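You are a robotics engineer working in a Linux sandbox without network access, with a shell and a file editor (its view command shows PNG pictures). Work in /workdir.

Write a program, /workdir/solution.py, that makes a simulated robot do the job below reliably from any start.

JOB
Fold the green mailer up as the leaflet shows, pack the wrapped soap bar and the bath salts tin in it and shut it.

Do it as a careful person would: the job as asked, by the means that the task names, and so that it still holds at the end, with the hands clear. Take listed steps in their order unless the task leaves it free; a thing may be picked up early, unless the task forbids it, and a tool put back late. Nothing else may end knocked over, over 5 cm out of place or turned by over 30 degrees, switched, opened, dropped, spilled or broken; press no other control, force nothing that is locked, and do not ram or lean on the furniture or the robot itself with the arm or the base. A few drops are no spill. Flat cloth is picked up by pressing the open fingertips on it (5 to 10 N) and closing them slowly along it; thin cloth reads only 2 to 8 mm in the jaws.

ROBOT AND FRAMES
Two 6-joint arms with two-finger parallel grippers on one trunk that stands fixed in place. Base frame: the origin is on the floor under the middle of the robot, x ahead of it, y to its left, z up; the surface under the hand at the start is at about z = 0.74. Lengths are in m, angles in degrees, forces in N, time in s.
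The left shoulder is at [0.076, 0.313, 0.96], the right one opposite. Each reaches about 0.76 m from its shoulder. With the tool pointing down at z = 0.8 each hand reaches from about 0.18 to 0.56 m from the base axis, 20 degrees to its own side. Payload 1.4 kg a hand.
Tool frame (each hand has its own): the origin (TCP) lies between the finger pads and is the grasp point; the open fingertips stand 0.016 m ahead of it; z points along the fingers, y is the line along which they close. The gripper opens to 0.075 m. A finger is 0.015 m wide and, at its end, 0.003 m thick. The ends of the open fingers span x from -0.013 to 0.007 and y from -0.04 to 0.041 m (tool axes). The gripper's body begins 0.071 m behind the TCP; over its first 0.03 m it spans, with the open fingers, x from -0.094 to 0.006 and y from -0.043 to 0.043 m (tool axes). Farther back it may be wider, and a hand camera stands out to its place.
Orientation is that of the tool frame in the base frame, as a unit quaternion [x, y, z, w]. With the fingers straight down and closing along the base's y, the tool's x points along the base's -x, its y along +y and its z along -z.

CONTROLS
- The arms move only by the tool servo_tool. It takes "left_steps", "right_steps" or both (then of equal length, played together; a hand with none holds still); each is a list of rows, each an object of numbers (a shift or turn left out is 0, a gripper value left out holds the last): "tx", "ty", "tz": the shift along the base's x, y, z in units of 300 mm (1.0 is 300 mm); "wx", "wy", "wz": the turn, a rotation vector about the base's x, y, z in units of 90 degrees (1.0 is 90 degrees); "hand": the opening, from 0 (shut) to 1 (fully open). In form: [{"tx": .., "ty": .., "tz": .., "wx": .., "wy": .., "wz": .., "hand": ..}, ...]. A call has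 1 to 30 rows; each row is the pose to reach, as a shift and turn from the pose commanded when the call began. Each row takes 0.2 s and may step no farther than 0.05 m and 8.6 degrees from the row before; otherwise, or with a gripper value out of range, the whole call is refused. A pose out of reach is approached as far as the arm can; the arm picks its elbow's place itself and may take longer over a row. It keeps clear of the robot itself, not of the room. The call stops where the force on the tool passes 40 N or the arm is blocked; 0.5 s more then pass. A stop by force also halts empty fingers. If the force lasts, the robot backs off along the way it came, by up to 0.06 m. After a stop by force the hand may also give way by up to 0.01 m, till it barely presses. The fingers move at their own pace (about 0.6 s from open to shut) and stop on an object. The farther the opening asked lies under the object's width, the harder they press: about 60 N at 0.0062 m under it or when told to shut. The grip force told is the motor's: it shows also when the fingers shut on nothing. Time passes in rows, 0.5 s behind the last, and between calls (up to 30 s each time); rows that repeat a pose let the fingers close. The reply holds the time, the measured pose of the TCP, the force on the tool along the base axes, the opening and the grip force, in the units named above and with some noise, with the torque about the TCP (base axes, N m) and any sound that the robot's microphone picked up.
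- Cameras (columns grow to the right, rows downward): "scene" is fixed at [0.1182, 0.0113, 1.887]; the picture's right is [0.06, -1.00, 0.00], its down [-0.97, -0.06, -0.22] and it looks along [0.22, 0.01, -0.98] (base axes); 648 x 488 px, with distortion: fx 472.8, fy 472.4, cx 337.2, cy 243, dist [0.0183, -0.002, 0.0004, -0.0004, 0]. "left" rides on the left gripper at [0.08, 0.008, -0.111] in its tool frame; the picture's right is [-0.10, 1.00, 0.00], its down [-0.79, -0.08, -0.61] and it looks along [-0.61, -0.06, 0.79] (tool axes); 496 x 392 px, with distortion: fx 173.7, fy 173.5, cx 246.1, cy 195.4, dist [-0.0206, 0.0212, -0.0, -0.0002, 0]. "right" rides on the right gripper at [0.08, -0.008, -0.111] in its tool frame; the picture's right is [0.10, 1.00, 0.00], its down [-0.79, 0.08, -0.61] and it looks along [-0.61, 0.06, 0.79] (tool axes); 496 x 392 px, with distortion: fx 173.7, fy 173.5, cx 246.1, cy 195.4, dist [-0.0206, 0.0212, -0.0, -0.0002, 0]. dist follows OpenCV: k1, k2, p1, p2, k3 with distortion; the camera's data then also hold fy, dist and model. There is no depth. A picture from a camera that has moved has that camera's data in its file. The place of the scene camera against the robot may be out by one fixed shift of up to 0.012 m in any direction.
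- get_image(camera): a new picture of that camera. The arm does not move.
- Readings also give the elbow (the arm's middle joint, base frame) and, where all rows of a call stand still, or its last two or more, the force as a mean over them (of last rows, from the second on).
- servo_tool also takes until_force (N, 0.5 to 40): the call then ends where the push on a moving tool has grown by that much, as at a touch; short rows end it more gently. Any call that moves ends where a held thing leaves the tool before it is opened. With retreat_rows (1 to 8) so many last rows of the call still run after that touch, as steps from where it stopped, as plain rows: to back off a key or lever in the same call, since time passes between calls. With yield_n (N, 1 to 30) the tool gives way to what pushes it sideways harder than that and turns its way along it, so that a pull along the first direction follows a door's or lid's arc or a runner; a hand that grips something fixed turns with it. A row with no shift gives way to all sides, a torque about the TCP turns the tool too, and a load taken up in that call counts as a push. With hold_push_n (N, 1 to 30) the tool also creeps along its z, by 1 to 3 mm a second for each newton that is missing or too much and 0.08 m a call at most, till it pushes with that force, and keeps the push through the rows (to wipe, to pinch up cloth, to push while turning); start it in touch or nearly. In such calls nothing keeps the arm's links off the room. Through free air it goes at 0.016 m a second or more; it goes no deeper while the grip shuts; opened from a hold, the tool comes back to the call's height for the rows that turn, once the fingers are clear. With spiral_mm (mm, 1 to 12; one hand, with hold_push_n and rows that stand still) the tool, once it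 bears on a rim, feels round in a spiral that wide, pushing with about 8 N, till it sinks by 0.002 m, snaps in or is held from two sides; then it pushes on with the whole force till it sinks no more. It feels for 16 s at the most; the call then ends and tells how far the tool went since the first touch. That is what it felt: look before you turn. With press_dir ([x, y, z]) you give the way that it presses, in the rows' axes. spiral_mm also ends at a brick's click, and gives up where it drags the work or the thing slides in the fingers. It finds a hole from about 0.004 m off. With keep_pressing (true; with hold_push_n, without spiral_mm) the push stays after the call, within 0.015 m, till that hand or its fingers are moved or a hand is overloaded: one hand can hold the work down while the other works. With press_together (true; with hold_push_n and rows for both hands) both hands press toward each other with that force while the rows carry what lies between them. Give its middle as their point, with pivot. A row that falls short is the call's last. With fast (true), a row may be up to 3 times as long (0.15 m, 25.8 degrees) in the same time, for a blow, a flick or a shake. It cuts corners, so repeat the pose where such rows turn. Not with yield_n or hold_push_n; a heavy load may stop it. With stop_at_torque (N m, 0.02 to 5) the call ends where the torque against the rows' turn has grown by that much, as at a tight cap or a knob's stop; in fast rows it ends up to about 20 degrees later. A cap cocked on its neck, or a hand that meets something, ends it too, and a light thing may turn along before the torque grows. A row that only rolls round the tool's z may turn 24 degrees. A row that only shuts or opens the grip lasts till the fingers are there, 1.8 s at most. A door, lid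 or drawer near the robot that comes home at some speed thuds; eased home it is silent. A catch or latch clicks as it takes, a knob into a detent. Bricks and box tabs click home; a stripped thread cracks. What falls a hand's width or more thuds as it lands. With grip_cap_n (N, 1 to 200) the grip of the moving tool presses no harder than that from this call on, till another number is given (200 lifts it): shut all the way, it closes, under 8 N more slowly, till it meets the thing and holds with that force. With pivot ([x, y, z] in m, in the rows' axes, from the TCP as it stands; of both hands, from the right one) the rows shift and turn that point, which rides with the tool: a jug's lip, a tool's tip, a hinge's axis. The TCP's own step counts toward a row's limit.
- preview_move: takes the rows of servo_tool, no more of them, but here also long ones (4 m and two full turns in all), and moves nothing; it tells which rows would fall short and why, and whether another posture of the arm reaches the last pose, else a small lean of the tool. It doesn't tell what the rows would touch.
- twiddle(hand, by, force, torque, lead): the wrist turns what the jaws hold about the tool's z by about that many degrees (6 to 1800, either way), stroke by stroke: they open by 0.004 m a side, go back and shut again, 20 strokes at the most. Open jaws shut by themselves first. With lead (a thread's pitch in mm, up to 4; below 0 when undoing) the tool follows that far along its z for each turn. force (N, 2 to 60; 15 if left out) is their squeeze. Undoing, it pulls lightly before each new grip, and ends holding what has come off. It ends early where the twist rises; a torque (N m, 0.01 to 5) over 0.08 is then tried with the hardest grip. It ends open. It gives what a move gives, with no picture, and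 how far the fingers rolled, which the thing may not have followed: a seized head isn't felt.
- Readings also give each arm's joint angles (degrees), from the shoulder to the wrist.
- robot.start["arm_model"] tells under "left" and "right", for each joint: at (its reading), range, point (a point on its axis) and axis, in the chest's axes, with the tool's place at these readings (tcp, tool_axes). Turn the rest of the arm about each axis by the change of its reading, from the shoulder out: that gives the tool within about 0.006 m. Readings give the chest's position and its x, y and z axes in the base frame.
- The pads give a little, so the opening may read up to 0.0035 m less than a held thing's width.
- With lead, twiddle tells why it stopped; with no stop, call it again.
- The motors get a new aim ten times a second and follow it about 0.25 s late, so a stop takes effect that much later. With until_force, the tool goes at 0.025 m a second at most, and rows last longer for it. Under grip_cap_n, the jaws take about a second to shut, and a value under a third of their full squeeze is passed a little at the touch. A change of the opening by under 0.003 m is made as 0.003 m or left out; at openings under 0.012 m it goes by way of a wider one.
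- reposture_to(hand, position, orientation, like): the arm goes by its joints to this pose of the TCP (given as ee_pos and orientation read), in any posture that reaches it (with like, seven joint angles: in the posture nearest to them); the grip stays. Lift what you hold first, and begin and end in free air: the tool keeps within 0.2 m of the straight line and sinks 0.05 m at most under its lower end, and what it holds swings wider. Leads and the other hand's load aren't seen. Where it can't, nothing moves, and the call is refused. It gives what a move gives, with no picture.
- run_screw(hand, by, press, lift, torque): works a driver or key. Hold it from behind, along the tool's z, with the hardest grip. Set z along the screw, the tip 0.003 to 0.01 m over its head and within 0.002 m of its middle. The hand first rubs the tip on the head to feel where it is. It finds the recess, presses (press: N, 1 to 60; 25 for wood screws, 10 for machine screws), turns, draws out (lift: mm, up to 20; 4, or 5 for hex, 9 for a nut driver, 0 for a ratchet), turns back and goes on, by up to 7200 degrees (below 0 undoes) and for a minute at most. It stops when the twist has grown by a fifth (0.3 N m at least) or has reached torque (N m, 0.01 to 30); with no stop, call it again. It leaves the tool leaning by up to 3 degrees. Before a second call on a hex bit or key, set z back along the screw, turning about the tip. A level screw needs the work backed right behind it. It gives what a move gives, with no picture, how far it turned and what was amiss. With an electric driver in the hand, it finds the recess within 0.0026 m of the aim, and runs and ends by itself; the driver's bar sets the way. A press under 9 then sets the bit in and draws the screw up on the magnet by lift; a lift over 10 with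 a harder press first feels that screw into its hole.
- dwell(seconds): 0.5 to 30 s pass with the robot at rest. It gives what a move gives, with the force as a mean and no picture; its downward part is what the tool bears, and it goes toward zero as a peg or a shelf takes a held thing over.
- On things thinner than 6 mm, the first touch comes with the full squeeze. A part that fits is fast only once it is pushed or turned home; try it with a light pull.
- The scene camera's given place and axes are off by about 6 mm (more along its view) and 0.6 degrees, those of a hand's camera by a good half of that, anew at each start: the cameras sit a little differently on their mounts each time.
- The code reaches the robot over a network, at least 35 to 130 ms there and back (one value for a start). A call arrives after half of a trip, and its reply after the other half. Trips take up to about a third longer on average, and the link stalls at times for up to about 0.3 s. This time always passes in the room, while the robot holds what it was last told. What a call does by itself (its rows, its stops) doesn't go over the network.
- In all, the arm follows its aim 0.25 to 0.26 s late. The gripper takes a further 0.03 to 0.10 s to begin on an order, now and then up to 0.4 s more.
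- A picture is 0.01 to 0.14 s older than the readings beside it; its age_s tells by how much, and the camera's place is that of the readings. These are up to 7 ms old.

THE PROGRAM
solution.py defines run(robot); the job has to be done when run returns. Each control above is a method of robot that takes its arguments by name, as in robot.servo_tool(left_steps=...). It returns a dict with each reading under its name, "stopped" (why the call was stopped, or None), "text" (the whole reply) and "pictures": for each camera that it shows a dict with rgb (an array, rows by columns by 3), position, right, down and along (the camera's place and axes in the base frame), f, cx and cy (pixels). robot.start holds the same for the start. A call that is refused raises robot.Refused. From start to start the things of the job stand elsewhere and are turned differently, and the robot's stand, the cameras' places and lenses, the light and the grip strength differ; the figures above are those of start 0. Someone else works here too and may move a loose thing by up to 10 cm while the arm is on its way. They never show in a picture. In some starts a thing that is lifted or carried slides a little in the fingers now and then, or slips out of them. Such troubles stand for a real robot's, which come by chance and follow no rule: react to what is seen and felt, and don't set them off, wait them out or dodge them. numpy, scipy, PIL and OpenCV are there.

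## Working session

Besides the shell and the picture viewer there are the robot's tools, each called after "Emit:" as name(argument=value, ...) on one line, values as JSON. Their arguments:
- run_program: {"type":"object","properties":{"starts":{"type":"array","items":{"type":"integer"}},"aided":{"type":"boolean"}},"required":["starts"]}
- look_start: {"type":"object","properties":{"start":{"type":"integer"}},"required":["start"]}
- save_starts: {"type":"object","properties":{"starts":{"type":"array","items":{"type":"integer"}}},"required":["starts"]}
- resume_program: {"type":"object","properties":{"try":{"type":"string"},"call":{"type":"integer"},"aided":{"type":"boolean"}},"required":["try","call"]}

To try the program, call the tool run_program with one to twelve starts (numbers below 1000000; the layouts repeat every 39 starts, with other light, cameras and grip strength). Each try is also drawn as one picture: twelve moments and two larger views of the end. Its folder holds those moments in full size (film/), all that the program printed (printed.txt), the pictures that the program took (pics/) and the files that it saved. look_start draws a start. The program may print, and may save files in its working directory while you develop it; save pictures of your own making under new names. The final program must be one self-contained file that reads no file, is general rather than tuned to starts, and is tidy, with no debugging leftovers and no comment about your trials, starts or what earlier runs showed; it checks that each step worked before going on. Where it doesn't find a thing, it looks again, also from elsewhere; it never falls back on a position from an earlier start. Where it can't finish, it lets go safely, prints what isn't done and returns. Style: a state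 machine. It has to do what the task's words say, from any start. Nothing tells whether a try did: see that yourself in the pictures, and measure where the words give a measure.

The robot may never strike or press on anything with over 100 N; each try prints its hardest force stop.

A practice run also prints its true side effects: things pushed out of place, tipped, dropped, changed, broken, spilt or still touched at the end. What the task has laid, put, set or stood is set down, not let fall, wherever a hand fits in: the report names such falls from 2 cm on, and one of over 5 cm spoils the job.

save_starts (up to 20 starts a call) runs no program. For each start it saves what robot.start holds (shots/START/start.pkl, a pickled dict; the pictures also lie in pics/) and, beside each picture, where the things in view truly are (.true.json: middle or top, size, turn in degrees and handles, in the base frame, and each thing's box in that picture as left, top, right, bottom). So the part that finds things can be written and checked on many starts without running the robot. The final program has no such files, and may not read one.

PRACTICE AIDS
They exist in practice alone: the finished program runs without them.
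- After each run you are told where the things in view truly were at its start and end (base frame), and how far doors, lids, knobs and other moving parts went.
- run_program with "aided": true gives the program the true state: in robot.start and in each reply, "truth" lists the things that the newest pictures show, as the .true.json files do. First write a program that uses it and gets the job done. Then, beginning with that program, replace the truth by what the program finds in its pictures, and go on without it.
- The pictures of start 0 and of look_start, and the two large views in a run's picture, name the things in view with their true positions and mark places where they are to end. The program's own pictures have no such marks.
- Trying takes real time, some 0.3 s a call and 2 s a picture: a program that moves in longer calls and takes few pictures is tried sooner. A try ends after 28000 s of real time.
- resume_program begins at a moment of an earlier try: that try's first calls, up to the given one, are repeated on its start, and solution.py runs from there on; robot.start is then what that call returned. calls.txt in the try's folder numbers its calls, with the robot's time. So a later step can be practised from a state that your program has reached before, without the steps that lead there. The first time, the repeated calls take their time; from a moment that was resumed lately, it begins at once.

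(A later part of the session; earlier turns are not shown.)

```bash
cd /workdir && cat src/i_walls.py src/j_lid.py
```

```text
    # ------------------------------------------------------------ the front and back walls

    def lift_front(self):
        self.tip_up(LEFT, 'front', 45, -117.6, 37)

    def lift_wing(self):
        self.tip_up(LEFT, 'wingL', 135.5, 182, 47, roll=17)

    def on_wing(self, back, lid, wing, grip=0.0, force=0.0, pull=0.0, out=0.0, **more):
        """The key at which the left hand has the lid's left wing between its fingers."""
        box, slant = self.box.folded(back=back, lid=lid, wingL=wing), -14
        R = aim(box.way(cos(slant), sin(slant), 0, 'wingL'), box.way(0, -1, 0, 'wingL'))
        return Key(box.at(-99, 180, 0, 'wingL') - R[:, 2] * out / 1000, R, grip, box.way(0, pull, force, 'back'), **more)

    def fold_back_wall(self):
        """Takes the lid by its raised wing and folds the back wall over with it, the lid staying upright."""
        self.pin(RIGHT, 'back')
        key, (back, lid, rest) = self.on_wing, (self.box.angles[name] for name in ('back', 'lid', 'wingL'))
        steep, wing = max(lid, 22 - back), max(rest, np.interp(back + lid, (10, 40), (36, 10)))
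        low = min(steep, lid + 6)

        def nearing(angle, grip, out=0.0, **more):
            early = key(back, steep, wing, grip, out=out, **more)
            early.pose.t += key(back, angle, wing).pose.t - key(back, steep, wing).pose.t
            return early

        entry = nearing(low, 0.028, 45, speed=0.08)
        entry.pose.t += self.box.at(-144, 180, -2, 'wingL') - self.box.folded(wingL=wing).at(-144, 180, 0, 'wingL')
        self.go(LEFT, [nearing(steep, 0.028, 75), entry, nearing(low, 0.028, speed=0.05)])
        self.peek(LEFT, 'astride')
        self.go(LEFT, [nearing(low + (steep - low) * k, grip, speed=0.02, wait=wait)
                       for k, grip, wait in ((0.1, 0.016, 2), (0.5, 0.007, 0), (1, 0.0, 5))], squeeze=60)
        self.peek(LEFT, 'gripped')
        self.check_board(LEFT, 'wing')
        self.go(LEFT, [key(a, angle, wing, 0.0, force, pull) for a in steps(max(back, 0) + 8, 162, 8)
                       for angle, wing, force, pull in [between(BACK_WALL_PLAN, a)]], speed=0.08)
        self.rig.trim('left', self.box.folded(back=162).way(0, 0, 1, 'back')[None], most=0.02)
        self.peek(LEFT, 'back over')
        self.rig.wait(12)
        self.go(LEFT, [key(a, np.interp(a, (88, 162), (-24, -70)), 10, 0.0,
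                           np.interp(a, (88, 162), (0, 2))) for a in steps(150, 88, 10)], speed=0.08)
        self.go(LEFT, [key(88, -24, 10, 0.04, wait=3), key(88, -24, 15, 0.04, out=55),
                       self.key(LEFT, 220, 60, 150, (50, 0, 20)), self.ready(LEFT)])

    def fold_front_wall(self):
        """Pushes the raised front wall up by its edge, then over by its face."""
        self.pin(RIGHT, 'front')
        box, rest = self.box, self.box.angles['front']

        def key(angle, gap, push=0.0, down=0.0, lift=0.0, speed=0.04):
            edge = box.folded(front=angle).at(-40, -117.6, 0, 'front')
            return Key(edge + box.way(0, -gap / 1000) + (lift - 0.008) * UP,
                       self.axes(LEFT, between(FRONT_PLAN, angle)[:3]), 0.0,
                       push * box.way(0, 1, 0.5 * (angle > rest)) - down * UP, speed=speed)

        self.go(LEFT, [key(rest, 10, lift=0.07, speed=None), key(rest, 10, lift=0.02, speed=0.08), key(rest, 10),
                       key(rest, 10, 0, 1), key(rest, 2, 3, 1), key(rest, 2, 3)])
        self.go(LEFT, [key(a, 2, np.interp(a, (40, 60), (3, 2.5))) for a in steps(rest, 60, 5)])
        self.peek(LEFT, '60')
        self.press_over(LEFT, 'front', FRONT_PLAN, 70, 150, 10)

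    def touch_up(self, s):
        """Pushes the back wall upright where it leans outward."""
        rest = self.box.angles['back']
        behind = self.on_face(s, 'back', BACK_PLAN, rest - 4, rest, gap=7)
        start = self.backed(behind, 0.05)
        self.go(s, [start, behind, *[self.on_face(s, 'back', BACK_PLAN, a, rest - 12) for a in (rest, 97)]])
        self.rig.trim(HAND[s], self.box.way(0, 1)[None], most=0.006)
        self.peek(s, 'touch up')
        self.go(s, [behind, start, self.ready(s)])
        self.box = self.box.folded(back=86.0)

    # ------------------------------------------------------------ the side walls

    def fold_ear(self, s, wall):
        self.steady(-s)
        self.fold(s, ear_name(s, wall), FRONT_EAR_PLAN if wall == 'front' else BACK_EAR_PLAN, 156, 5)

    def lift_flap(self, s):
        self.tip_up(s, 'inner' + LETTER[s], 217, -37, 38)

    def on_flap(self, s, outer, top, inner, reach, side, force, opening=0.0, off=3.5, **more):
        """The key at which a finger bears on a side flap, reach mm beyond its last crease, with these creases' angles.

        It is the inner finger, or the outer one if the opening is given below zero.
        """
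        letter = LETTER[s]
        box = self.box.folded(**{'outer' + letter: outer, 'top' + letter: top, 'inner' + letter: inner})
        R = self.axes(s, (side, 12, 0))
        out = R[:, 1] * np.sign(R[:, 1] @ box.way(s, 0))
        way = unit(box.way(0, 0, 1, 'top' + letter) + box.way(0, 0, 1, 'inner' + letter))
        return Key(box.at(s * (157.6 + reach), -8, -off, 'inner' + letter) + out * opening / 2000, R,
                   abs(opening) / 1000, force * way, **more)

    def roll_side(self, s):
        """Stands the outer wall up and rolls the inner wall in over the ears, till the tabs click."""
        self.steady(-s)
        if self.box.angles['back'] < 83:
            self.touch_up(s)
        wall = [name + LETTER[s] for name in ('outer', 'top', 'inner')]
        outer, top, inner = (self.box.angles[name] for name in wall)
        if top + inner < 70:
            astride = self.raise_flap(s, outer)
        elif outer < 80:
            astride = self.raise_half_rolled(s, outer)
        else:
            self.go(s, self.key(s, 82, -8, 90, (0, 8, 0), 0.036))
            astride = True
        if astride:
            self.go(s, self.key(s, 80, -8, 12, (0, 8, 0), 0.028), speed=0.05)
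            self.peek(s, 'rolled')
        clicked = astride and self.seat_tabs(s)
        here = self.rig.keys[HAND[s]]
        self.go(s, [self.backed(Key(here.pose.t, here.pose.R, 0.028), 0.075), self.ready(s)], speed=0.1, squeeze=40)
        if clicked:
            ears = [ear_name(s, 'front'), ear_name(s, 'back')]
            self.lock(*wall, *ears, *(() if self.loose & {ear_name(-s, 'front')} else ('front', 'back')))

    def raise_flap(self, s, rest):
        """Gets behind a side flap, stands it up and bends its narrow top over.  Tells whether the hand kept hold."""
        rise = [self.on_flap(s, outer, 10, *row) for outer, row in FLAP_PLAN.items() if outer > rest - 8]
        if rest < 12:
            self.go(s, [self.key(s, 245, -20, 60, (30, 10, 0)), self.key(s, 236, -8, 14, (54, 10, 0)),
                        *[self.key(s, x, -8, z, (54, 10, 0), speed=0.05) for x, z in ((230, 4), (200, 3), (170, 4))]])
        else:
            behind = self.on_flap(s, rest - 8, 0, 0, 5, 54, 0, off=6)
            self.go(s, [self.backed(behind, 0.07), behind])
        self.go(s, rise, speed=0.06)
        self.rig.trim(HAND[s], UP[None], most=0.006)
        self.peek(s, 'outer up')
        self.go(s, [self.on_flap(s, 90, top, inner, 5, side, force, 28, 0.6, wait=2)
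                    for top, inner, side, force in TOP_ARC], speed=0.04)
        self.peek(s, 'arc')
        if self.missed(s) > 0.025:
            return False
        self.go(s, [self.on_flap(s, 90, 90, 58, 22, 6, 4, 28, 1), self.on_flap(s, 90, 90, 68, 32, 2, 2.5, 28, 1)], speed=0.04)
        return True

    def raise_half_rolled(self, s, rest):
        """Pushes a wall that has sprung back upright with the outer finger, the other one over the inner wall."""
        def key(angle, force, reach=-19, lean=32, off=1):
            return self.on_flap(s, angle, 0, 0, reach, min(70, 90 - angle + lean), force, -36, off)

        behind = key(rest - 6, 0, off=5)
        self.go(s, [self.backed(behind, 0.06), behind])
        self.go(s, [key(a, 1.5) for a in steps(rest, 91, 10)], speed=0.06)
        self.peek(s, 'outer up')
        self.go(s, [key(90, 1.5, -24, 12), key(90, 0, -36, 3, 2)], speed=0.04)
        return self.missed(s) < 0.025

    def seat_tabs(self, s):
        """Astride the rolled wall: pinches the tabs over their slots and drags them down.  Tells whether they clicked."""
        def key(z, grip=0.0, **more):
            return self.key(s, 88, -8, z, (0, 8, 0), grip, **more)

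        clicks = self.rig.clicks
        for hard, light, force in ((22, 3, 8), (35, 8, 15), (50, 14, 24)):
            self.go(s, key(10, wait=7), speed=0.03, squeeze=hard)
            self.peek(s, 'pinched')
            if not self.gripping(s, 0.004, 0.02):
                break
            self.go(s, [key(10, 0.016, wait=1), key(22, 0.016)], speed=0.05)
            self.go(s, key(22, wait=7), squeeze=light)
            self.go(s, [key(18, push=-force * UP, wait=2), key(18)], speed=0.01)
            self.peek(s, 'dragged')
            self.go(s, key(18, 0.022, wait=2))
            if self.rig.clicks > clicks:
                break
        return self.rig.clicks > clicks

    def lock(self, *creases):
        """Notes that these creases are held square from now on."""
        self.box = self.box.folded(**dict.fromkeys(creases, 90.0))
        self.loose -= set(creases)

    def locked(self, crease):
        return self.box.angles[crease] == 90 and crease not in self.loose



    # ------------------------------------------------------------ the lid's flaps

    def on_tuck(self, lid, tuck, grip, out=0.0, askew=0.0, **more):
        """The key at which the left hand has the tuck flap's left end between its fingers."""
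        box, slant = self.box.folded(lid=lid, tuck=tuck), 15
        R = box.panels['tuck'].R @ ry(askew) @ aim((cos(slant), -sin(slant), 0), (0, -1, 0))
        return Key(box.at(-58, 249, 0, 'tuck') - R[:, 2] * out / 1000, R, grip, **more)

    def fold_tuck(self, end=112):
        """Takes the tuck flap by its end and rolls it over."""
        self.steady(RIGHT)
        lid, tuck, key = self.box.angles['lid'], self.box.angles['tuck'], self.on_tuck
        self.go(LEFT, [key(lid + 12, tuck - 12, 0.06, 90, 22), key(lid + 4, tuck, 0.06, 45, 18),
                       key(lid + 4, tuck, 0.06, 0, 8, speed=0.06), key(lid + 5, tuck, 0.03)])
        self.go(LEFT, key(lid + 5, tuck, 0.0, wait=5), squeeze=40)
        self.peek(LEFT, 'tuck gripped')
        self.check_board(LEFT, 'tuck flap')
        self.go(LEFT, [key(np.interp(a, (60, end), (lid + 5, 66 - end)), a, 0.0) for a in steps(tuck, end, 10)],
                speed=0.08)
        self.peek(LEFT, 'tuck over')
        self.rig.wait(2)
        rest = SET * (end - YIELD)
        self.go(LEFT, [key(np.interp(a, (rest, end), (lid, 66 - end)), a, 0.0) for a in steps(end, rest, 10)], speed=0.08)
        self.go(LEFT, [key(lid, rest, 0.03, wait=2, speed=0.08), key(lid, rest, 0.03, 45, speed=0.08),
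                       key(lid + 8, rest, 0.03, 80, 15), self.ready(LEFT)])

    def at_wing(self, s, out, front, opening, **more):
        """The key at which the foremost fingertip stands this far (mm) out from the wing's crease and before the lid."""
        box, slant = self.box, 5
        R = box.panels['lid'].R @ ry(-s * 15) @ aim((-s * cos(slant), -sin(slant), 0), (0, -1, 0))
        across = R[:, 1] * np.sign(R[:, 1] @ box.way(0, 0, 1, 'lid'))
        return Key(box.at(s * (82.6 + out), 173, front, 'lid') - across * opening / 2000, R, opening / 1000, **more)

    def fold_wing(self, s, gap=21, hold=6):
        """Sweeps a wing round with one finger, the other passing behind the lid, and pinches it over."""
        self.steady(-s)
        rest = self.box.angles['wing' + LETTER[s]]

        def key(*a, **more):
            return self.at_wing(s, *a, **more)

        behind = 53 * sin(rest) - 20
        self.go(s, [key(110, behind + 40, 10), key(85, behind, 10), key(42, behind, 10, speed=0.08)])
        sweep = [key(42 * cos(a) + 2, 42 * sin(a) + np.interp(a, (0, 20, 45, 75, 100), (-2, 8, 10, 3, 0)),
                     np.interp(a, (20, 75), (10, 56))) for a in steps(rest, 105, 15)]
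        self.go(s, sweep, speed=0.06)
        self.peek(s, 'swept')
        self.go(s, [key(-24, 32, 48), key(-31, 22, 34)], speed=0.05, squeeze=20)
        self.peek(s, 'under')
        self.go(s, key(-36, gap - 10, gap, wait=2), speed=0.04)
        self.peek(s, 'pinched')
        self.rig.wait(hold)
        self.go(s, [key(-30, 24, 36), key(-12, 38, 50), key(12, 40, 50), key(70, 50, 50)], speed=0.08)
        self.go(s, self.ready(s))

    # ------------------------------------------------------------ shutting

    def on_lid(self, lid, force, gap=0.0, reach=95, drag=0.0, **more):
        """The key at which the left hand's shut fingers hold the lid at this angle by its outer face."""
        box, R = self.box.folded(lid=lid), self.axes(LEFT, (42, np.interp(lid, (-35, 0), (12, 0)), 0))
        gap += box.pierced('lid', Pose(box.at(0, 118 + reach, 0, 'lid'), R)(FINGERS))
        return Key(box.at(0, 118 + reach, -gap, 'lid'), R, 0.0, force * box.way(0, -drag, 1, 'lid'), **more)

    def crease_lid(self):
        """Swings the lid down, its wings going inside, while the other hand keeps the mailer from sliding."""
        self.unpin()
        lid, lean = self.box.angles['lid'], (38, 23, 100)

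        def swing(first, last):
            return [self.on_lid(a, np.interp(a, (lid, 10), (0, 1)), 0, np.interp(a, (0, 85), (98, 75)), np.interp(a, (0, 25), (0, 1)))
                    for a in steps(first, last, 10)]

        behind = self.on_lid(lid, 0, 12)
        self.rig.move(left=[self.key(LEFT, 160, 100, 200, (42, 10, 0)),
                            Key(behind.pose.t + self.box.way(-0.06, 0.01, 0.05), behind.pose.R), behind],
                      right=[self.key(RIGHT, 60, -100, 100, lean), self.key(RIGHT, -8, -78, 38, lean), self.key(RIGHT, -8, -60, 36, lean)])
        self.peek(-1, 'behind')
        self.rig.move(speed=0.06, left=swing(lid, 30), right=self.key(RIGHT, -8, -60, 36, lean, push=self.box.way(0, 0.6)))
        self.peek(-1, '30')
        self.go(RIGHT, [self.key(RIGHT, -8, -75, 36, lean), self.key(RIGHT, 90, -90, 90, lean), self.ready(RIGHT)])
        self.peek(-1, 'alone')
        self.go(LEFT, swing(30, 74), speed=0.06)
        self.peek(-1, '74')
        self.rig.wait(3)
        back = [self.on_lid(a, 0.5, 0, 75) for a in (60, 45, 30, 22)]
        self.go(LEFT, [*back, self.raised(back[-1], 0.05), self.ready(LEFT)], speed=0.08)

    def astride(self, lid, tuck, force, gap=0.0, **more):
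        """The key at which the right hand has one fingertip on the tuck flap and the other on or over the lid."""
        box, opening = self.box.folded(lid=lid, tuck=tuck), 0.046
        across = box.way(0, cos(ASTRIDE[1]), sin(ASTRIDE[1]))
        reach = ((opening - 0.003) * -across @ box.way(0, 0, 1, 'lid')) / sin(tuck)
        tip = box.at(0, 227.3 + (38 if tuck < 95 else min(42, 1000 * reach)), -1 - gap, 'tuck')
        return Key(tip + across * opening / 2, self.axes(RIGHT, ASTRIDE), opening, force * box.way(0, 0, 1, 'tuck'), **more)

    def over_lid(self, lid, force, gap=0.0, **more):
        """The key at which the rear finger of the open right hand holds the lid down."""
        box, opening = self.box.folded(lid=lid), 0.072
        across = box.way(0, cos(ASTRIDE[1]), sin(ASTRIDE[1]))
        return Key(box.at(0, 186, -2 - gap, 'lid') - across * opening / 2, self.axes(RIGHT, ASTRIDE), opening,
                   force * box.way(0, 0, 1, 'lid'), **more)

    def tuck_in(self):
        """With the left hand behind the mailer, the right one bends the tuck flap in and takes the lid down."""
        lid, tuck, lean = self.box.angles['lid'], self.box.angles['tuck'], (48, 0, 90)
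        self.go(LEFT, [self.key(LEFT, 140, 110, 100, lean), self.key(LEFT, -50, 116, 40, lean), self.key(LEFT, -60, 112, 8, lean),
                     self.key(LEFT, -60, 90, 4, lean, speed=0.04), self.key(LEFT, -60, 90, 2, lean, push=-6 * UP)])
        start = self.astride(lid, tuck, 0, 12)
        self.go(RIGHT, [self.backed(start, 0.06), start])
        self.peek(1, 'at tuck')
        self.go(RIGHT, [self.astride(lid, tuck + 15, 0.8), self.astride(min(lid, 44), 90, 1.6), self.astride(44, 114, 2.2)],
                speed=0.04)
        self.peek(1, 'bent')
        self.go(RIGHT, [self.astride(56, 115, 2.1), self.astride(65, 112, 1.8)], speed=0.04)
        self.peek(1, 'entered')
        self.go(RIGHT, [self.over_lid(68, 0.8, wait=2), self.over_lid(78, 1.5), self.over_lid(90, 3), self.over_lid(91, 6)],
                speed=0.04)
        self.peek(1, 'down')
        self.rig.wait(6)
        self.go(RIGHT, [*self.let_up(RIGHT), self.over_lid(90, 0, 70), self.ready(RIGHT)])
        self.go(LEFT, [*self.let_up(LEFT), self.key(LEFT, -45, 115, 40, lean), self.key(LEFT, 60, 110, 150, lean), self.ready(LEFT)])
```

```bash
cd /workdir && cat src/k_move.py src/l_plan.py
```

```text
    # ------------------------------------------------------------ sliding the mailer

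    def stop_toward(self, goal):
        """Where to slide the mailer next, on a way to the goal that keeps it off what stands at the back."""
        now, rim = self.box.pose, self.box.pose.inverse()(self.box.rim()[0][::3])

        def cost(a, b):
            step = b.minus(a)
            nearness = [max(0, 0.02 - self.table.clearance(a.nudged(step * k)(rim))) for k in np.linspace(0.1, 1, 10)]
            return 0.01 + gap(a, b) * (1 + 200 * sum(nearness))

        stops = [Pose(a.t + vec(dx, dy, 0), b.R) for a in (now, goal) for b in (now, goal)
                 for dx in (0, -0.03, -0.06) for dy in (0, 0.05) if a.t[0] + dx > max(0.29, self.table.near + 0.05)]
        stop = min((s for s in stops if gap(now, s) > 0.025), key=lambda s: cost(now, s) + cost(s, goal), default=goal)
        step = (stop if cost(now, stop) + cost(stop, goal) < cost(now, goal) else goal).minus(now)
        return now.nudged(step / max(1, np.linalg.norm(step[:3]) / 0.12, abs(step[5]) / np.radians(30)))

    def drag(self, goal, force=7.0):
        """Slides the blank to this pose with a fingertip of each hand pressed on it; tells whether there was a hold."""
        box, step = self.box, goal.minus(self.box.pose)
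        low = max(map(abs, box.angles.values())) < 40
        spots = [spot for spot in DRAG_SPOTS
                 if sum(abs(box.angles[name]) for name in lineage(NAMES[panel_at(mm(*spot))])[:-1]) < 7]
        poses = [box.pose.nudged(step * k) for k in np.linspace(0, 1, 4)]
        options = {s: [] for s in HAND}
        for s, spot in itertools.product(HAND, spots if low else DRAG_SPOTS[:4]):
            track = np.array([pose(mm(*spot, 2)) for pose in poses])
            for R in [hand_axes(s * 40, out) for out in (4, 20, -12)] if low else \
                    [self.axes(s, lean) for lean in ((20, 0, 20), (24, 0, 60), (24, 25, 45))]:
                push = force * (0.3 * unit(track[-1] - track[0]) - UP)
                slack = self.slack(s, *[Key(point, R, push=push) for point in track])
                options[s].append((min(12, slack), track, R, push))
        pairs = [(min(a[0], b[0]) + 15 * min((a[1] - b[1])[:, 1].min(), 0.34), a, b)
                 for a in options[LEFT] for b in options[RIGHT]
                 if (a[1] - b[1])[:, 1].min() > 0.22 and min(a[0], b[0]) > 3]
        if not pairs:
            return False
        holds = {name: option[1:] for name, option in zip(SIDES, max(pairs, key=lambda pair: pair[0])[1:])}
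        self.rig.move(squeeze=40, **{name: [Key(track[0] + 0.07 * UP, R, 0.0), Key(track[0] + 0.014 * UP, R, speed=0.1),
                                            Key(track[0], R, speed=0.025), Key(track[0], R, push=-force * UP, wait=1)]
                                     for name, (track, R, _) in holds.items()})
        for name in SIDES: rep(self, name, 'down')
        self.rig.move(speed=0.07, **{name: [Key(point + self.rig.tip(name).t - track[0] + 0.001 * UP, R, push=push) for point in track]
                                     for name, (track, R, push) in holds.items()})
        for name in SIDES:
            rep(self, name, 'dragged')
            self.rig.trim(name, np.eye(3)[:2], 0.004, 0.03)
        for name in SIDES: rep(self, name, 'trimmed')
        self.rig.move(**{name: [*self.let_up(s), self.raised(self.rig.here(name), 0.09)] for s, name in HAND.items()})
        self.see(goal)
        return True

    def tow(self, goal):
        """Slides the half-made mailer to this pose by its front wall."""
        box, s = self.box, LEFT if self.box.pose.t[1] > -0.02 else RIGHT
        hold, step = self.on_front(s, box.angles['front'], 0.0).pose, goal.minus(box.pose)
        held = [box.pose.nudged(step * k) @ box.pose.inverse() @ hold for k in np.linspace(0, 1, 4)]
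        self.take_front(s)
        self.go(s, [*[Key(pose.t + 0.003 * UP, pose.R) for pose in held], Key(held[-1].t, held[-1].R)], speed=0.06)
        self.rig.trim(HAND[s], np.eye(3)[:2], 0.003)
        free = Key(held[-1].t, held[-1].R, 0.036, wait=3)
        self.box = Mailer(goal, box.angles)
        self.go(s, [free, self.backed(free, 0.07), self.ready(s)])
        self.see(goal)

    def bring(self, goal, slack):
        """Slides the mailer, stroke by stroke, till it is near the goal and has about as much slack as there."""
        self.unpin()
        enough = min(slack(goal), AMPLE) - 3
        for _ in range(12):
            left = gap(self.box.pose, goal)
            if left < 0.007 or left < 0.02 and slack(self.box.pose) > enough:
                break
            stop = self.stop_toward(goal)
            if self.box.angles['front'] > 65:
                self.tow(stop)
            elif not any(self.drag(self.box.pose.nudged(stop.minus(self.box.pose) * k)) for k in (1, 0.5, 0.25)):
                raise Trouble('there is no hold to slide the blank by')
        if gap(self.box.pose, goal) > 0.03:
            raise Trouble('the mailer does not slide to its place')
        self.rig.move(**{name: self.ready(s) for s, name in HAND.items()})
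        self.see()

    # ------------------------------------------------------------ the soap and the tin

    def best_heading(self, s, point, headings, tilt):
        """Of these headings of the hand at a point on the table: the best one's slack, and that heading."""
        def slack(yaw):
            return self.slack(s, *[Key(point + z * UP, hand_axes(yaw, tilt)) for z in (0.005, 0.07)])
        return max(((min(slack(yaw), 14), yaw) for yaw in headings), key=lambda pair: pair[0])

    def grasp_for(self, thing, tilt):
        """The slack and the heading of the best grasp of a thing with the fingers tilted so."""
        s, point = thing.side, thing.pose.t
        outward = heading(point - self.rig.arms[HAND[s]].points[0])
        if thing.round:
            return self.best_heading(s, point, [outward + s * a for a in (0, 25, -25, 50, 75, 100)], tilt)
        along = wrap(2 * (heading(thing.pose.R[:, 0]) - outward)) / 2
        return self.best_heading(s, point, [outward + along, outward + along - np.copysign(180, along)], tilt)

    def search(self, thing):
        """Finds a thing anew, looking from one place after another."""
        name, side = HAND[thing.side], -thing.side
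        views = [self.rig.look(camera) for camera in ('scene', *SIDES)]
        for x, y, z, yaw in LOOKOUTS:
            if thing.find(views):
                return
            self.rig.move(**{name: Key((x, side * y, z), hand_axes(side * yaw, 10), OPENING)})
            views = [self.rig.look(name), self.rig.look('scene')]
        if not thing.find(views):
            raise Trouble(f'the {thing.name} is nowhere to be seen')

    def hover(self, thing, R):
        """Looks at a thing from close by; tells whether it still lies about where it lay."""
        s = thing.side
        over = thing.pose.t + np.interp(-R[2, 2], (0.75, 0.9), (0.16, 0.085)) * UP - 0.02 * R[:, 2]
        back = unit((self.rig.arms[HAND[s]].points[0] - over) * (1, 1, 0))
        keys = [Key(over + back * d, R, OPENING) for d in np.arange(0, 0.17, 0.02)]
        self.go(s, next((key for key in keys if self.slack(s, key) > 3), keys[-1]), speed=0.2, settle=2)
        score, pose = thing.fit([self.rig.look(HAND[s])], thing.pose.t, 0.024, 0.06)
        note('hover', thing.name, round(score, 2), pose.minus(thing.pose))
        same = score > 0.3 and abs(pose.R[:, 0] @ thing.pose.R[:, 0]) > cos(20)
        if score > 0.3:
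            thing.pose = pose
        else:
            self.search(thing)
        return same

    def pick(self, thing, yaw, tilt):
        """Takes hold of a thing, and gives the heading that the hand then has."""
        s, before = thing.side, thing.pose
        if not self.hover(thing, hand_axes(yaw, tilt)):
            raise Moved(f'the {thing.name} had been moved')
        yaw += wrap(2 * np.degrees(thing.pose.minus(before)[5])) / 2
        hold = Key(thing.pose.t + 0.0055 * UP, hand_axes(yaw, tilt), OPENING, speed=0.05)
        self.go(s, [self.raised(hold, 0.05), self.raised(hold, 0.028), hold])
        self.go(s, Key(hold.pose.t, hold.pose.R, 0.0, wait=7), squeeze=20)
        self.check_grip(thing)
        return yaw

    def check_grip(self, thing):
        if abs(self.rig.width(HAND[thing.side]) - thing.width + 0.001) > 0.004:
            raise Moved(f'the {thing.name} is not in the fingers')

    def set_down(self, thing, point, R):
        """Lowers the held thing till it stands, and lets go of it."""
        s, foot, opening = thing.side, point + 0.0055 * UP, thing.width + 0.008
        self.go(s, [Key(foot + 0.01 * UP, R, speed=0.08), Key(foot, R, push=-2 * UP, speed=0.03, wait=1)])
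        self.check_grip(thing)
        self.go(s, [Key(foot, R, opening, wait=3), Key(foot + 0.09 * UP, R, opening, speed=0.08)])
        thing.pose = Pose(vec(*point[:2], TABLE), rz(0 if thing.round else heading(R[:, 1]) - 90))

    def draw_near(self, thing, toward):
        """Slides a thing that is too far to grasp with the shut fingertips on its top."""
        s = thing.side
        outward = heading(thing.pose.t - self.rig.arms[HAND[s]].points[0])
        for tilt in (44, 52, 60):
            R = hand_axes(outward, tilt) @ rz(-s * 90)
            if self.slack(s, *[Key(thing.pose.t + z * UP, R) for z in (0.02, 0.07)]) > 10:
                break
        if not self.hover(thing, hand_axes(outward, 42)):
            raise Moved(f'the {thing.name} had been moved')
        top, shift = thing.pose.t + (thing.HEIGHT + 0.003) * UP, 0.13 * unit(toward - thing.pose.t)
        self.go(s, [Key(top + 0.05 * UP, R, 0.0), Key(top + 0.01 * UP, R), Key(top, R, push=-5 * UP, speed=0.03, wait=1),
                    Key(top + shift, R, push=10 * shift - 5 * UP, speed=0.06), Key(top + shift + 0.07 * UP, R)], squeeze=40)
        self.search(thing)

    def put_aside(self, thing):
        """Takes a thing to its own side of the table, where it is out of the way and easy to take."""
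        s, spot = thing.side, self.spot_for(thing)
        for tilt in (20, 35, 5, -10):
            (here, yaw), (there, end) = self.grasp_for(thing, tilt), self.best_heading(s, spot, ASIDE_HEADINGS[s], tilt)
            if min(here, there) > 7:
                break
        else:
            return self.draw_near(thing, (spot + vec(0.45, -s * 0.2, TABLE)) / 2)
        yaw = self.pick(thing, yaw, tilt)
        start = thing.pose.t
        self.go(s, [Key(start + (spot - start) * k + 0.022 * UP, hand_axes(yaw + (end - yaw) * k, tilt), speed=speed)
                    for k, speed in ((0, 0.05), (0.33, 0.12), (0.67, 0.12), (1, 0.12))])
        self.set_down(thing, spot, hand_axes(end, tilt))
        self.hover(thing, hand_axes(end, tilt))

    def spot_for(self, thing):
        s = thing.side
        spots = [vec(max(x, self.table.near + 0.06), -s * 0.47, TABLE) for x in ASIDE_DEPTHS[s]]
        return max(spots, key=lambda spot: self.best_heading(s, spot, ASIDE_HEADINGS[s], 20)[0])

    def packing_keys(self, thing):
        """The way of the hand that holds a thing, from beside the mailer to the thing's place in it."""
        x, y, turned = PACKED_AT[thing.name]
        point, R = self.box.at(x, y, CARD * 500), hand_axes(self.box.yaw + turned, 20)
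        return [Key(self.box.at(thing.side * 180, -40, 100), R), Key(self.box.at(x, -40, 95), R),
                Key(point + 0.085 * UP, R), Key(point + 0.0055 * UP, R)]

    def pack(self, thing):
        s = thing.side
        self.unpin()
        slack, yaw = self.grasp_for(thing, 20)
        if slack < 4:
            self.put_aside(thing)
            raise Moved(f'the {thing.name} lay awkwardly')
        yaw = self.pick(thing, yaw, 20)
        beside, before, over, down = self.packing_keys(thing)
        end, lifted = yaw + wrap(heading(over.pose.R[:, 1]) - 90 - yaw), thing.pose.t + 0.03 * UP
        self.go(s, [Key(lifted, hand_axes(yaw, 20), speed=0.06),
                    Key((lifted + beside.pose.t) / 2, hand_axes((yaw + end) / 2, 20)), beside, before, over], speed=0.12)
        self.check_grip(thing)
        self.rig.trim(HAND[s], np.eye(3)[:2], 0.002)
        self.set_down(thing, down.pose.t - 0.0055 * UP, down.pose.R)
        score, thing.pose = thing.fit([self.rig.look(HAND[s])], thing.pose.t, 0.024)
        note('packed', thing.name, round(score, 2), self.box.pose.inverse()(thing.pose.t))
        self.go(s, [before, beside, self.ready(s)])
        if score < 0.25:
            self.search(thing)

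    def holds(self, thing):
        """Whether the thing lies in the mailer."""
        x, y, _ = np.abs(self.box.pose.inverse()(thing.outline())).max(0)
        return x < 0.09 and y < 0.06


    # ------------------------------------------------------------ room to work

    def slack(self, s, *keys):
        """The least room that these keys leave to a hand.

        It is counted in degrees to the joints' ends, and in steps of 3 mm to the table's edge and to what stands
        at the back.
        """
        arm, rooms = self.rig.arms[HAND[s]], []
        for key in keys:
            edge = key.pose.t[0] - abs(key.pose.R[0, 1]) * (key.grip or 0) / 2 - self.table.near if key.push[2] < -2 else 1.0
            rooms += [min(self.table.clearance(*hand_balls(key.pose, key.grip)), edge) / 0.003,
                      arm.room(arm.angles_for(key.pose, arm.rest), key.grip, key.load)]
        return min(rooms)

    def rehearse(self, steps):
        """Gives the slack that these steps would have, as a function of the mailer's pose and of the least that matters."""
        actor, back = Rehearsal(self), self.box.pose.inverse()
        points = [self.box.rim()[0][::3]]
        for step in steps:
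            step.act(actor)
            actor.box = actor.box.folded(**{name: angle for name, (angle, _) in step.outcome.items()})
            points.append(actor.box.rim()[0][::3])
        points = back(np.vstack(points))
        keys = [(s, key.carried(back)) for s in HAND for key in actor.rig.noted[HAND[s]]]

        def slack(pose, enough=-90.0):
            least = 90.0
            for i, (s, key) in enumerate(keys):
                least = min(least, self.slack(s, key.carried(pose)))
                if least < enough:
                    keys.insert(0, keys.pop(i))           # the likeliest to rule out the next pose too
                    return least
            return min(least, self.table.clearance(pose(points)) / 0.003)
        return slack

    def place_for(self, steps):
        """A pose of the mailer that leaves room for these steps and is near the usual one; and the slack there."""
        slack, best, merit = self.rehearse(steps), (None, -90.0), -10.0
        for pose in PLACES:
            enough = max(merit + 40 * gap(pose, HOME), 2.0)
            if enough >= AMPLE:
                break
            if pose.t[0] > self.table.near + 0.05 and (room := slack(pose, enough)) > enough:
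                best, merit = (pose, room), min(room, AMPLE) - 40 * gap(pose, HOME)
        return best


class StandIn:
    """Takes the rig's place in a rehearsal: notes the keys and moves nothing."""

    def __init__(self, rig):
        self.keys, self.clicks, self.noted = dict(rig.keys), 0, {name: [] for name in SIDES}

    def move(self, speed=None, settle=None, squeeze=None, **paths):
        for name, path in paths.items():
            path = path if isinstance(path, list) else [path]
            for key in path:
                if not any(gap(key.pose, other.pose) < 0.008 and key.push[2] > other.push[2] - 2
                           for other in self.noted[name][-3:]):
                    self.noted[name].append(key)
            self.keys[name] = path[-1]

    def tip(self, name):
        return self.keys[name].pose

    def trim(self, *_, **__):
        pass

    def wait(self, _):
        pass


class Rehearsal(Job):
    """Goes through steps in thought, each with the result that is expected of it."""

    def __init__(self, job):
        self.rig, self.box, self.things, self.pinned = StandIn(job.rig), job.box, job.things, None
        self.loose, self.attempt = set(), 0

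    def see(self, *_):
        pass

    def peek(self, *_):
        pass

    def gripping(self, *_):
        return True

    def seat_tabs(self, s):
        super().seat_tabs(s)
        return True

    def pack(self, thing):
        self.unpin()
        self.go(thing.side, self.packing_keys(thing))
```

```bash
cd /workdir && cat src/m_machine.py; cat exp/dev.py exp/ops.py exp/all.py; cat mk.py; cat rs; cat steps
```

```text
# ---------------------------------------------------------------- the order of work

class Step:
    """One step: what it is for, how it is done, and how it shows that it is done.

    needs is a step whose result it builds on, and outcome gives the expected angle and the range of each crease it bends.
    """

    def __init__(self, purpose, act, done, tries=4, needs=None, **outcome):
        self.purpose, self.act, self.done, self.tries, self.needs, self.outcome = purpose, act, done, tries, needs, outcome


def bent(least, *panels):
    return lambda job: sum(job.box.angles[panel] for panel in panels) >= least


def ear_step(s, wall):
    ear = ear_name(s, wall)
    return Step(f'fold the {HAND[s]} ears in', lambda job: job.fold_ear(s, wall), bent(68, ear), **{ear: (88, 30)})


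def side_steps(s):
    outer, top, inner = (name + LETTER[s] for name in ('outer', 'top', 'inner'))
    lift = Step(f'lift the {HAND[s]} flap', lambda job: job.lift_flap(s), bent(9, outer, top, inner), 8,
                **{top: (2, 4), inner: (12, 14)})
    return [lift, Step(f'roll the {HAND[s]} wall in', lambda job: job.roll_side(s), lambda job: job.locked(top), 5, lift,
                       **{outer: (85, 30), top: (90, 10), inner: (90, 40)})]


def wing_step(s):
    wing = 'wing' + LETTER[s]
    return Step(f'fold the {HAND[s]} wing', lambda job: job.fold_wing(s), bent(84, wing), **{wing: (92, 30)})


def packing_step(name):
    return Step(f'pack the {name}', lambda job: job.pack(job.things[name]), lambda job: job.holds(job.things[name]), 6)


LIFT_FRONT = Step('lift the front wall', lambda job: job.lift_front(), bent(8, 'front'), 8, front=(14, 18))
LIFT_WING = Step("lift the lid's wing", lambda job: job.lift_wing(), bent(20, 'wingL', 'back'), 8, wingL=(28, 30))
STAGES = [       # the steps of one stage are done with the mailer in one place
    [LIFT_FRONT, LIFT_WING,
     Step('fold the back wall up', lambda job: job.fold_back_wall(),
          lambda job: job.box.angles['back'] > 72 and job.box.angles['lid'] < 0, 5, LIFT_WING,
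          back=(86, 25), lid=(-30, 25), wingL=(24, 24), earBL=(-20, 30), earBR=(-20, 30))],
    [Step('fold the front wall up', lambda job: job.fold_front_wall(), bent(70, 'front'), 4, LIFT_FRONT,
          front=(88, 30), earFL=(-10, 30), earFR=(-10, 30)),
     *[ear_step(s, wall) for s in (LEFT, RIGHT) for wall in ('back', 'front')], *side_steps(RIGHT), *side_steps(LEFT)],
    [Step('fold the tuck flap', lambda job: job.fold_tuck(), bent(42, 'tuck'), tuck=(58, 30)), wing_step(LEFT), wing_step(RIGHT)],
    [packing_step('soap'), packing_step('tin'),
     Step('crease the lid', lambda job: job.crease_lid(), bent(28, 'lid'), lid=(42, 25)),
     Step('shut the lid', lambda job: job.tuck_in(), bent(86, 'lid'), lid=(91, 45), tuck=(88, 35))]]


class Machine:
    """The state machine.  Each state is a method that gives the next state."""

    def __init__(self, job):
        self.job = job
        self.stages = [list(stage) for stage in STAGES]
        self.placed = self.cleared = False
        self.tries = collections.Counter()
        self.outcome, self.troubles = {}, 0

    def run(self):
        state = self.survey
        while state:
            try:
                state = state()
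            except Trouble as trouble:
                note('TROUBLE', trouble)
                self.troubles += 1
                self.reason = str(trouble)
                state = self.recover if self.troubles < 15 else self.give_up

    def survey(self):
        self.job.survey()
        return self.clear

    def clear(self):
        """Gets the soap and the tin out of the way of the folding."""
        job = self.job
        for thing in job.things.values():
            for _ in range(4):
                if not job.aside(thing):
                    job.put_aside(thing)
            if not job.aside(thing):
                raise Trouble(f'the {thing.name} stays in the way')
            job.park(HAND[thing.side])
        job.see(job.box.pose)
        self.cleared = True
        return self.choose

    def choose(self):
        """Strikes the steps that are done off the list."""
        while self.stages and self.stages[0][0].done(self.job):
            self.stages[0].pop(0)
            if not self.stages[0]:
                self.stages.pop(0)
                self.placed = False
        if not self.stages:
            return self.finish
        steps = self.stages[0]
        if steps[0].needs and not steps[0].needs.done(self.job):
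            steps.insert(0, steps[0].needs)
        if self.tries[steps[0]] >= steps[0].tries:
            self.reason = 'it did not work in several tries'
            return self.give_up
        return self.place

    def place(self):
        """Slides the mailer to where there is room for the stage, or for its first steps, unless it stands well enough."""
        job, (step, *rest) = self.job, self.stages[0]
        if self.placed and job.rehearse([step])(job.box.pose) > 2:
            return self.work
        for count in dict.fromkeys((len(rest), len(rest) // 2, 0)):
            goal, room = job.place_for([step, *rest[:count]])
            if room > (7 if count else 2):
                slack = job.rehearse([step, *rest[:count]])
                note('PLACE', goal.t, round(heading(goal.R[:, 0])), count, len(rest), 'room', round(room), 'here', round(slack(job.box.pose)), 'gap', round(gap(job.box.pose, goal), 3))
                if gap(job.box.pose, goal) > 0.04 or slack(job.box.pose) < min(room, AMPLE) - 3:
                    job.bring(goal, slack)
                self.placed = True
                return self.work
        raise Trouble(f'there is no room on the table to {step.purpose}')

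    def work(self):
        step = self.stages[0][0]
        self.job.attempt, self.outcome = self.tries[step], step.outcome
        note('STEP', step.purpose, self.tries[step] + 1)
        save(self.job, machine=self)
        self.tries[step] += 1
        step.act(self.job)
        return self.inspect

    def inspect(self):
        """Looks at what the last step has made of the mailer."""
        job = self.job
        job.see(**{name: hope for name, hope in self.outcome.items() if not job.locked(name)})
        self.outcome = {}
        return self.choose if self.cleared else self.clear

    def recover(self):
        self.job.withdraw()
        if self.job.table is None:
            return self.survey
        following = self.inspect()
        for thing in self.job.things.values():
            if not self.job.holds(thing):
                self.job.search(thing)
        return following

    def finish(self):
        self.job.unpin()
        self.job.park()
        print('Done: the mailer is folded, packed and shut.')

    def give_up(self):
        print(f'Not done: {", ".join(dict.fromkeys(step.purpose for stage in self.stages for step in stage))} '
              f'({self.reason}).')
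        note('GIVE UP', self.reason)
        self.job.withdraw()


import pickle, builtins, base64, time, zlib
np.set_printoptions(precision=4, suppress=True, linewidth=220)
def note(*a):
    if isinstance(__import__('sys')._getframe(1).f_locals.get('self'),Rehearsal): return
    with open('log.txt','a') as f: builtins.print(*a,file=f)
TNAME={'front wall':'front','back wall':'back','lid':'lid','tuck flap':'tuck'}
for _s,_n in (('right','R'),('left','L')):
    for _a,_b in (('outer wall','outer'),('wall top','top'),('inner wall','inner'),('front ear','earF'),('back ear','earB'),('lid wing','wing')): TNAME[f'{_s} {_a}']=_b+_n
class Spy:
    """dev: counts calls, keeps the truth"""
    def __init__(s,robot,start=None,n=0): s.r=robot; s.start=start or robot.start; s.n=n; s.truth={}; s.fresh={}; s.Refused=robot.Refused
    def __getattr__(s,k):
        if k.startswith('__') or k=='r': raise AttributeError(k)
        def f(**kw):
            out=getattr(s.r,k)(**kw); s.n+=1
            if k=='servo_tool':
                s.fresh={}
                for l in out['text'].split('\n'):
                    if not l.startswith(('clock','left_','right_','chest','left joints','right joints','stops so far')): note('   TEXT',s.n,l)
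            for t in out.get('truth',[]) if k=='get_image' else []:
                n=t['name'].replace('green mailer ',''); n=TNAME.get(n,n); s.truth[n]=t; s.fresh[n]=t; s.__dict__.setdefault('all',{})[n]=t
            return out
        return f
    def __getstate__(s): return {k:v for k,v in s.__dict__.items() if k not in('r','Refused')}
    def __setstate__(s,d): s.__dict__.update(d)
def tstr(T):
    m=T.get('green mailer'); s=f"M {m['centre']} yaw {m['yaw']} tilt {m['tilt']} " if m else ''
    return s+' '.join(f"{k}={T[k]['now']:.0f}" for k in NAMES if k in T and abs(T[k]['now'])>=0.5)
def tell(job,tag='',cams=('scene',)):
    vs=[job.rig.look(c) for c in cams]; note(f'[{job.rig.robot.n}]',tag,tstr(job.rig.robot.fresh)); return vs
def rep(job,name,tag=''):
    if isinstance(job,Rehearsal): return
    rig=job.rig; e=rig.tip(name).minus(rig.keys[name].pose)
    loc=job.box.pose.inverse()(rig.tip(name).t)*1000 if job.box is not None else ''
    note(f'   [{rig.robot.n}]',tag,name,'tip',np.round(rig.tip(name).t,4),'box',np.round(loc,1),'err',np.round(e[:3]*1000,1),np.round(np.degrees(e[3:]),1),'F',rig.reply[name+'_ft_force'],'w',rig.width(name))
def true_box(job):
    T=job.rig.robot.truth; m=T['green mailer']
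    return Mailer.lying(*m['centre'][:2],m['yaw'],{k:T[k]['now'] for k in NAMES[1:] if k in T})
def _enc(o):
    if type(o).__name__ in ('Pose','Arm','Rig','Key','Mailer','Job','Spy','Table','Thing'):
        return {'__cls__':type(o).__name__,'d':{k:_enc(v) for k,v in (o.__getstate__() if isinstance(o,Spy) else o.__dict__).items() if k not in('start','views')}}
    if isinstance(o,dict): return {k:_enc(v) for k,v in o.items() if k not in('pictures',)}
    if isinstance(o,(list,tuple)): return type(o)(_enc(v) for v in o)
    return o
def _dec(o):
    if isinstance(o,dict) and '__cls__' in o:
        c=globals()[o['__cls__']]; x=c.__new__(c); x.__dict__.update({k:_dec(v) for k,v in o['d'].items()})
        if c.__name__=='Key' and not hasattr(x,'load'): x.load=np.r_[x.push,0,0,0]
        return x
    if isinstance(o,dict): return {k:_dec(v) for k,v in o.items()}
    if isinstance(o,(list,tuple)): return type(o)(_dec(v) for v in o)
    return o
def save(job,tag='',machine=None):
    if machine: job.progress=(len(machine.stages),machine.stages[0][0].purpose,[st.purpose for st in machine.stages[0]].count(machine.stages[0][0].purpose),machine.tries[machine.stages[0][0]])
    n=job.rig.robot.n; pickle.dump(_enc(job),open(f'state_{n}.pkl','wb')); note(f'SAVED call {n} t={job.rig.reply["clock"]}',tag)
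def begin(robot):
    if STATE is None: return Job(Spy(robot))
    job=min((_dec(pickle.loads(zlib.decompress(base64.b64decode(S)))) for S in STATE),key=lambda j:abs(j.rig.reply['clock']-robot.start['clock'])+1000*np.abs(np.subtract(j.rig.reply['left_ee_pos'],robot.start['left_ee_pos'])).sum()); job.__dict__.setdefault('loose',set()); job.rig.__dict__.setdefault('astray',set()); job.rig.robot.r=robot; job.rig.robot.Refused=robot.Refused; return job
_look=Rig.look
def vdump(v,job):
    d=dict(name=v.name,png=cv2.imencode('.png',v.rgb[...,::-1])[1].tobytes(),t=v.pose.t,R=v.pose.R,f=v.f,c=v.c,k=v.k,gains=job.rig.gains.get(v.name,1.0))
    return d
def machine_of(job):
    m=Machine(job)
    if hasattr(job,'progress'):
        if len(job.progress)==3: a=job.progress[0]; m.stages=m.stages[len(m.stages)-a:]; job.pinned=job.pinned and (job.pinned[0],job.pinned[1],job.raised(job.rig.here(HAND[job.pinned[0]]),0.09))
        else:
            a,p,c,t=job.progress; m.stages=m.stages[len(m.stages)-a:]; I=[i for i,st in enumerate(m.stages[0]) if st.purpose==p]
            if I: m.stages[0]=m.stages[0][I[-c]:]; m.tries[m.stages[0][0]]=t
        m.placed=m.cleared=True; m.survey=m.choose
    return m
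def run(robot):
    job=begin(robot)
    try: main(job)
    except Exception:
        import traceback; note(traceback.format_exc())
    save(job,'end')
def true_pose(job):
    T=job.rig.robot.truth; m=T['green mailer']; F=job.rig.robot.fresh
    yaw=m['yaw']
    ax=[(F[k]['pivot'],mm(*p,0)) for k,p in (('outerL',(-90.8,0)),('outerR',(90.8,0))) if k in F]
    if len(ax)==2: yaw=(yaw+yaw+wrap(heading(np.subtract(ax[1][0],ax[0][0]))-yaw))/2
    return Mailer.lying(*m['centre'][:2],yaw).pose
def sync(job,tag='',cams=('scene',)):
    """dev: the box from the truth"""
    vs=tell(job,tag,cams); T=job.rig.robot.truth
    if not hasattr(job,'shift'): job.shift=job.box.pose@true_pose(job).inverse()
    job.box=Mailer(job.shift@true_pose(job),{k:T[k]['now'] for k in NAMES[1:] if k in T}); return vs
PEEK=True
def _peek(job,s,tag):
    if PEEK: tell(job,'  . '+tag,(HAND[s],))
    rep(job,HAND[s],'' if PEEK else tag)
    if job.pinned and job.pinned[0]!=s: rep(job,HAND[-s],'PIN')
Job.peek=_peek
def _surveyed(job,views):
    T=job.rig.robot.truth
    note('table near',job.table.near,'far',np.round(job.table.far[40:-40:12],2))
    if 'green mailer' in T:
        job.shift=job.box.pose@true_pose(job).inverse(); note('shift',job.shift.minus(Pose()))
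        for th,n in zip(job.things.values(),('wrapped soap bar','bath salts tin')):
            if n in T: note('  ',th.name,th.pose.t,'err',np.round((th.pose.t-job.shift(np.array(T[n]['centre'])))[:2]*1000,1))
    save(job,'surveyed')
Job.surveyed=_surveyed
_see0,_track0=Job.see,track
def _see(job,pose=None,**angles):
    global JOB
    JOB=job; job.__dict__.setdefault('loose',set()); job.rig.robot.all={}
    return _see0(job,pose,**angles)
Job.see=_see
def track(sights,before,pose,angles,touched):
    job=JOB; rig=job.rig; dump=[dict(vdump(s.view,job),doubt=(s.doubt[0],np.degrees(s.doubt[3]))) for s in sights]
    t0=time.process_time(); m,share=_track0(sights,before,pose,angles,touched); dt=time.process_time()-t0
    T=rig.robot.all; true=None; txt=''
    if 'green mailer' in T:
        tp=job.shift@true_pose(job); true=(tp.t,tp.R,{k:T[k]['now'] for k in NAMES[1:] if k in T},T['green mailer']['tilt'])
        txt=f"err {np.round(m.pose.minus(tp)[[0,1,5]]*(1000,1000,57.3),1)} tilt {true[3]}"
    A=true[2] if true else {}
    ang=' '.join(f"{k}{'*'*(k in angles)}={m.angles[k]:.0f}"+(f"({m.angles[k]-A[k]:+.0f})" if k in A else '') for k in NAMES[1:] if k in touched or abs(A.get(k,m.angles[k])-m.angles[k])>3)
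    note(f'[{rig.robot.n}] SEE {share:.2f} {dt:.1f}s at',np.round(m.pose.t[:2],3),round(m.yaw,1),'off',np.round(m.pose.minus(pose)[[0,1,5]]*(1000,1000,57.3),1),txt,ang)
    pickle.dump(dict(views=dump,before=(before.pose.t,before.pose.R,before.angles),true=true,got=(m.pose.t,m.pose.R,m.angles,share),
        pose=(pose.t,pose.R),angles=angles,touched=set(touched),pinned=job.pinned and job.pinned[:2],
        things={n:(t.pose.t,t.pose.R) for n,t in job.things.items()},tips={h:(rig.tip(h).t,rig.tip(h).R,rig.width(h),rig.keys[h].push) for h in SIDES}),open(f'see_{rig.robot.n:04d}.pkl','wb'))
    return m,share
def fine(job,*names): note('     ',' '.join(f"{k}={job.rig.robot.truth[k]['now']}" for k in names))
def main(job):
    machine_of(job).run()
#!/usr/bin/env python3
"""mk.py exp.py [state.pkl] : builds a development solution.py"""
import sys,glob,base64,zlib,os
src=''.join(open(f).read() for f in sorted(glob.glob('/workdir/src/[a-y]_*.py')))
st='None' if len(sys.argv)<3 else repr([base64.b64encode(zlib.compress(open(f,'rb').read())).decode() for f in sys.argv[2:]])
ops=open('/workdir/exp/ops.py').read() if os.path.exists('/workdir/exp/ops.py') else ''
open('/workdir/solution.py','w').write(src+open('/workdir/exp/dev.py').read()+f'\nSTATE={st}\n'+ops+open(sys.argv[1]).read())
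compile(open('/workdir/solution.py').read(),'solution.py','exec')
#!/bin/bash
# rs dir from n: rl without the mailer's place on peeks, SEE lines cut to starred or wrong creases
./rl "$1" "$2" 2000 | python3 -c "
import sys,re
for l in sys.stdin:
    l=l.rstrip()
    if ' SEE ' in l:
        h,*t=re.split(r' (?=\w+\*?=)',l); t=[x for x in t if '*' in x or re.search(r'\([-+]([4-9]|\d\d)',x)]
        l=re.sub(r' off \[[^]]*\]','',h)+' '+' '.join(t)
    else: l=re.sub(r' 0\.\d+,-?0\.\d+,',' y',l)
    if l: print(l[:int('${C:-170}')])
" | head -${3:-60}
#!/usr/bin/env python3
"""steps run: one line per start with the steps tried"""
import sys,glob,re
for d in sorted(glob.glob(f'/workdir/runs/{sys.argv[1]}_start*')):
    o=[]
    for l in open(d+'/log.txt'):
        if l.startswith('STEP'):
            w=l[5:].split(); n=int(w[-1]); name=' '.join(x for x in w[:-1] if x not in('the','up','in','wall','upright','fold'))
            if n>1 and o and o[-1].startswith(name): o[-1]=f'{name} x{n}'
            else: o.append(name+(f' x{n}' if n>1 else ''))
        elif l.startswith('PLACE'): o.append('@'+','.join(re.findall(r'-?\d+\.?\d*',l)[i] for i in (0,1,3)))
        elif l.startswith(('TROUBLE','GIVE','Traceback')): o.append('!'+l.strip()[8:70])
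        elif 'end' in l and l.startswith('SAVED'): o.append(l.split()[3])
    print(d.split('_')[-1],'|',' | '.join(o))
```

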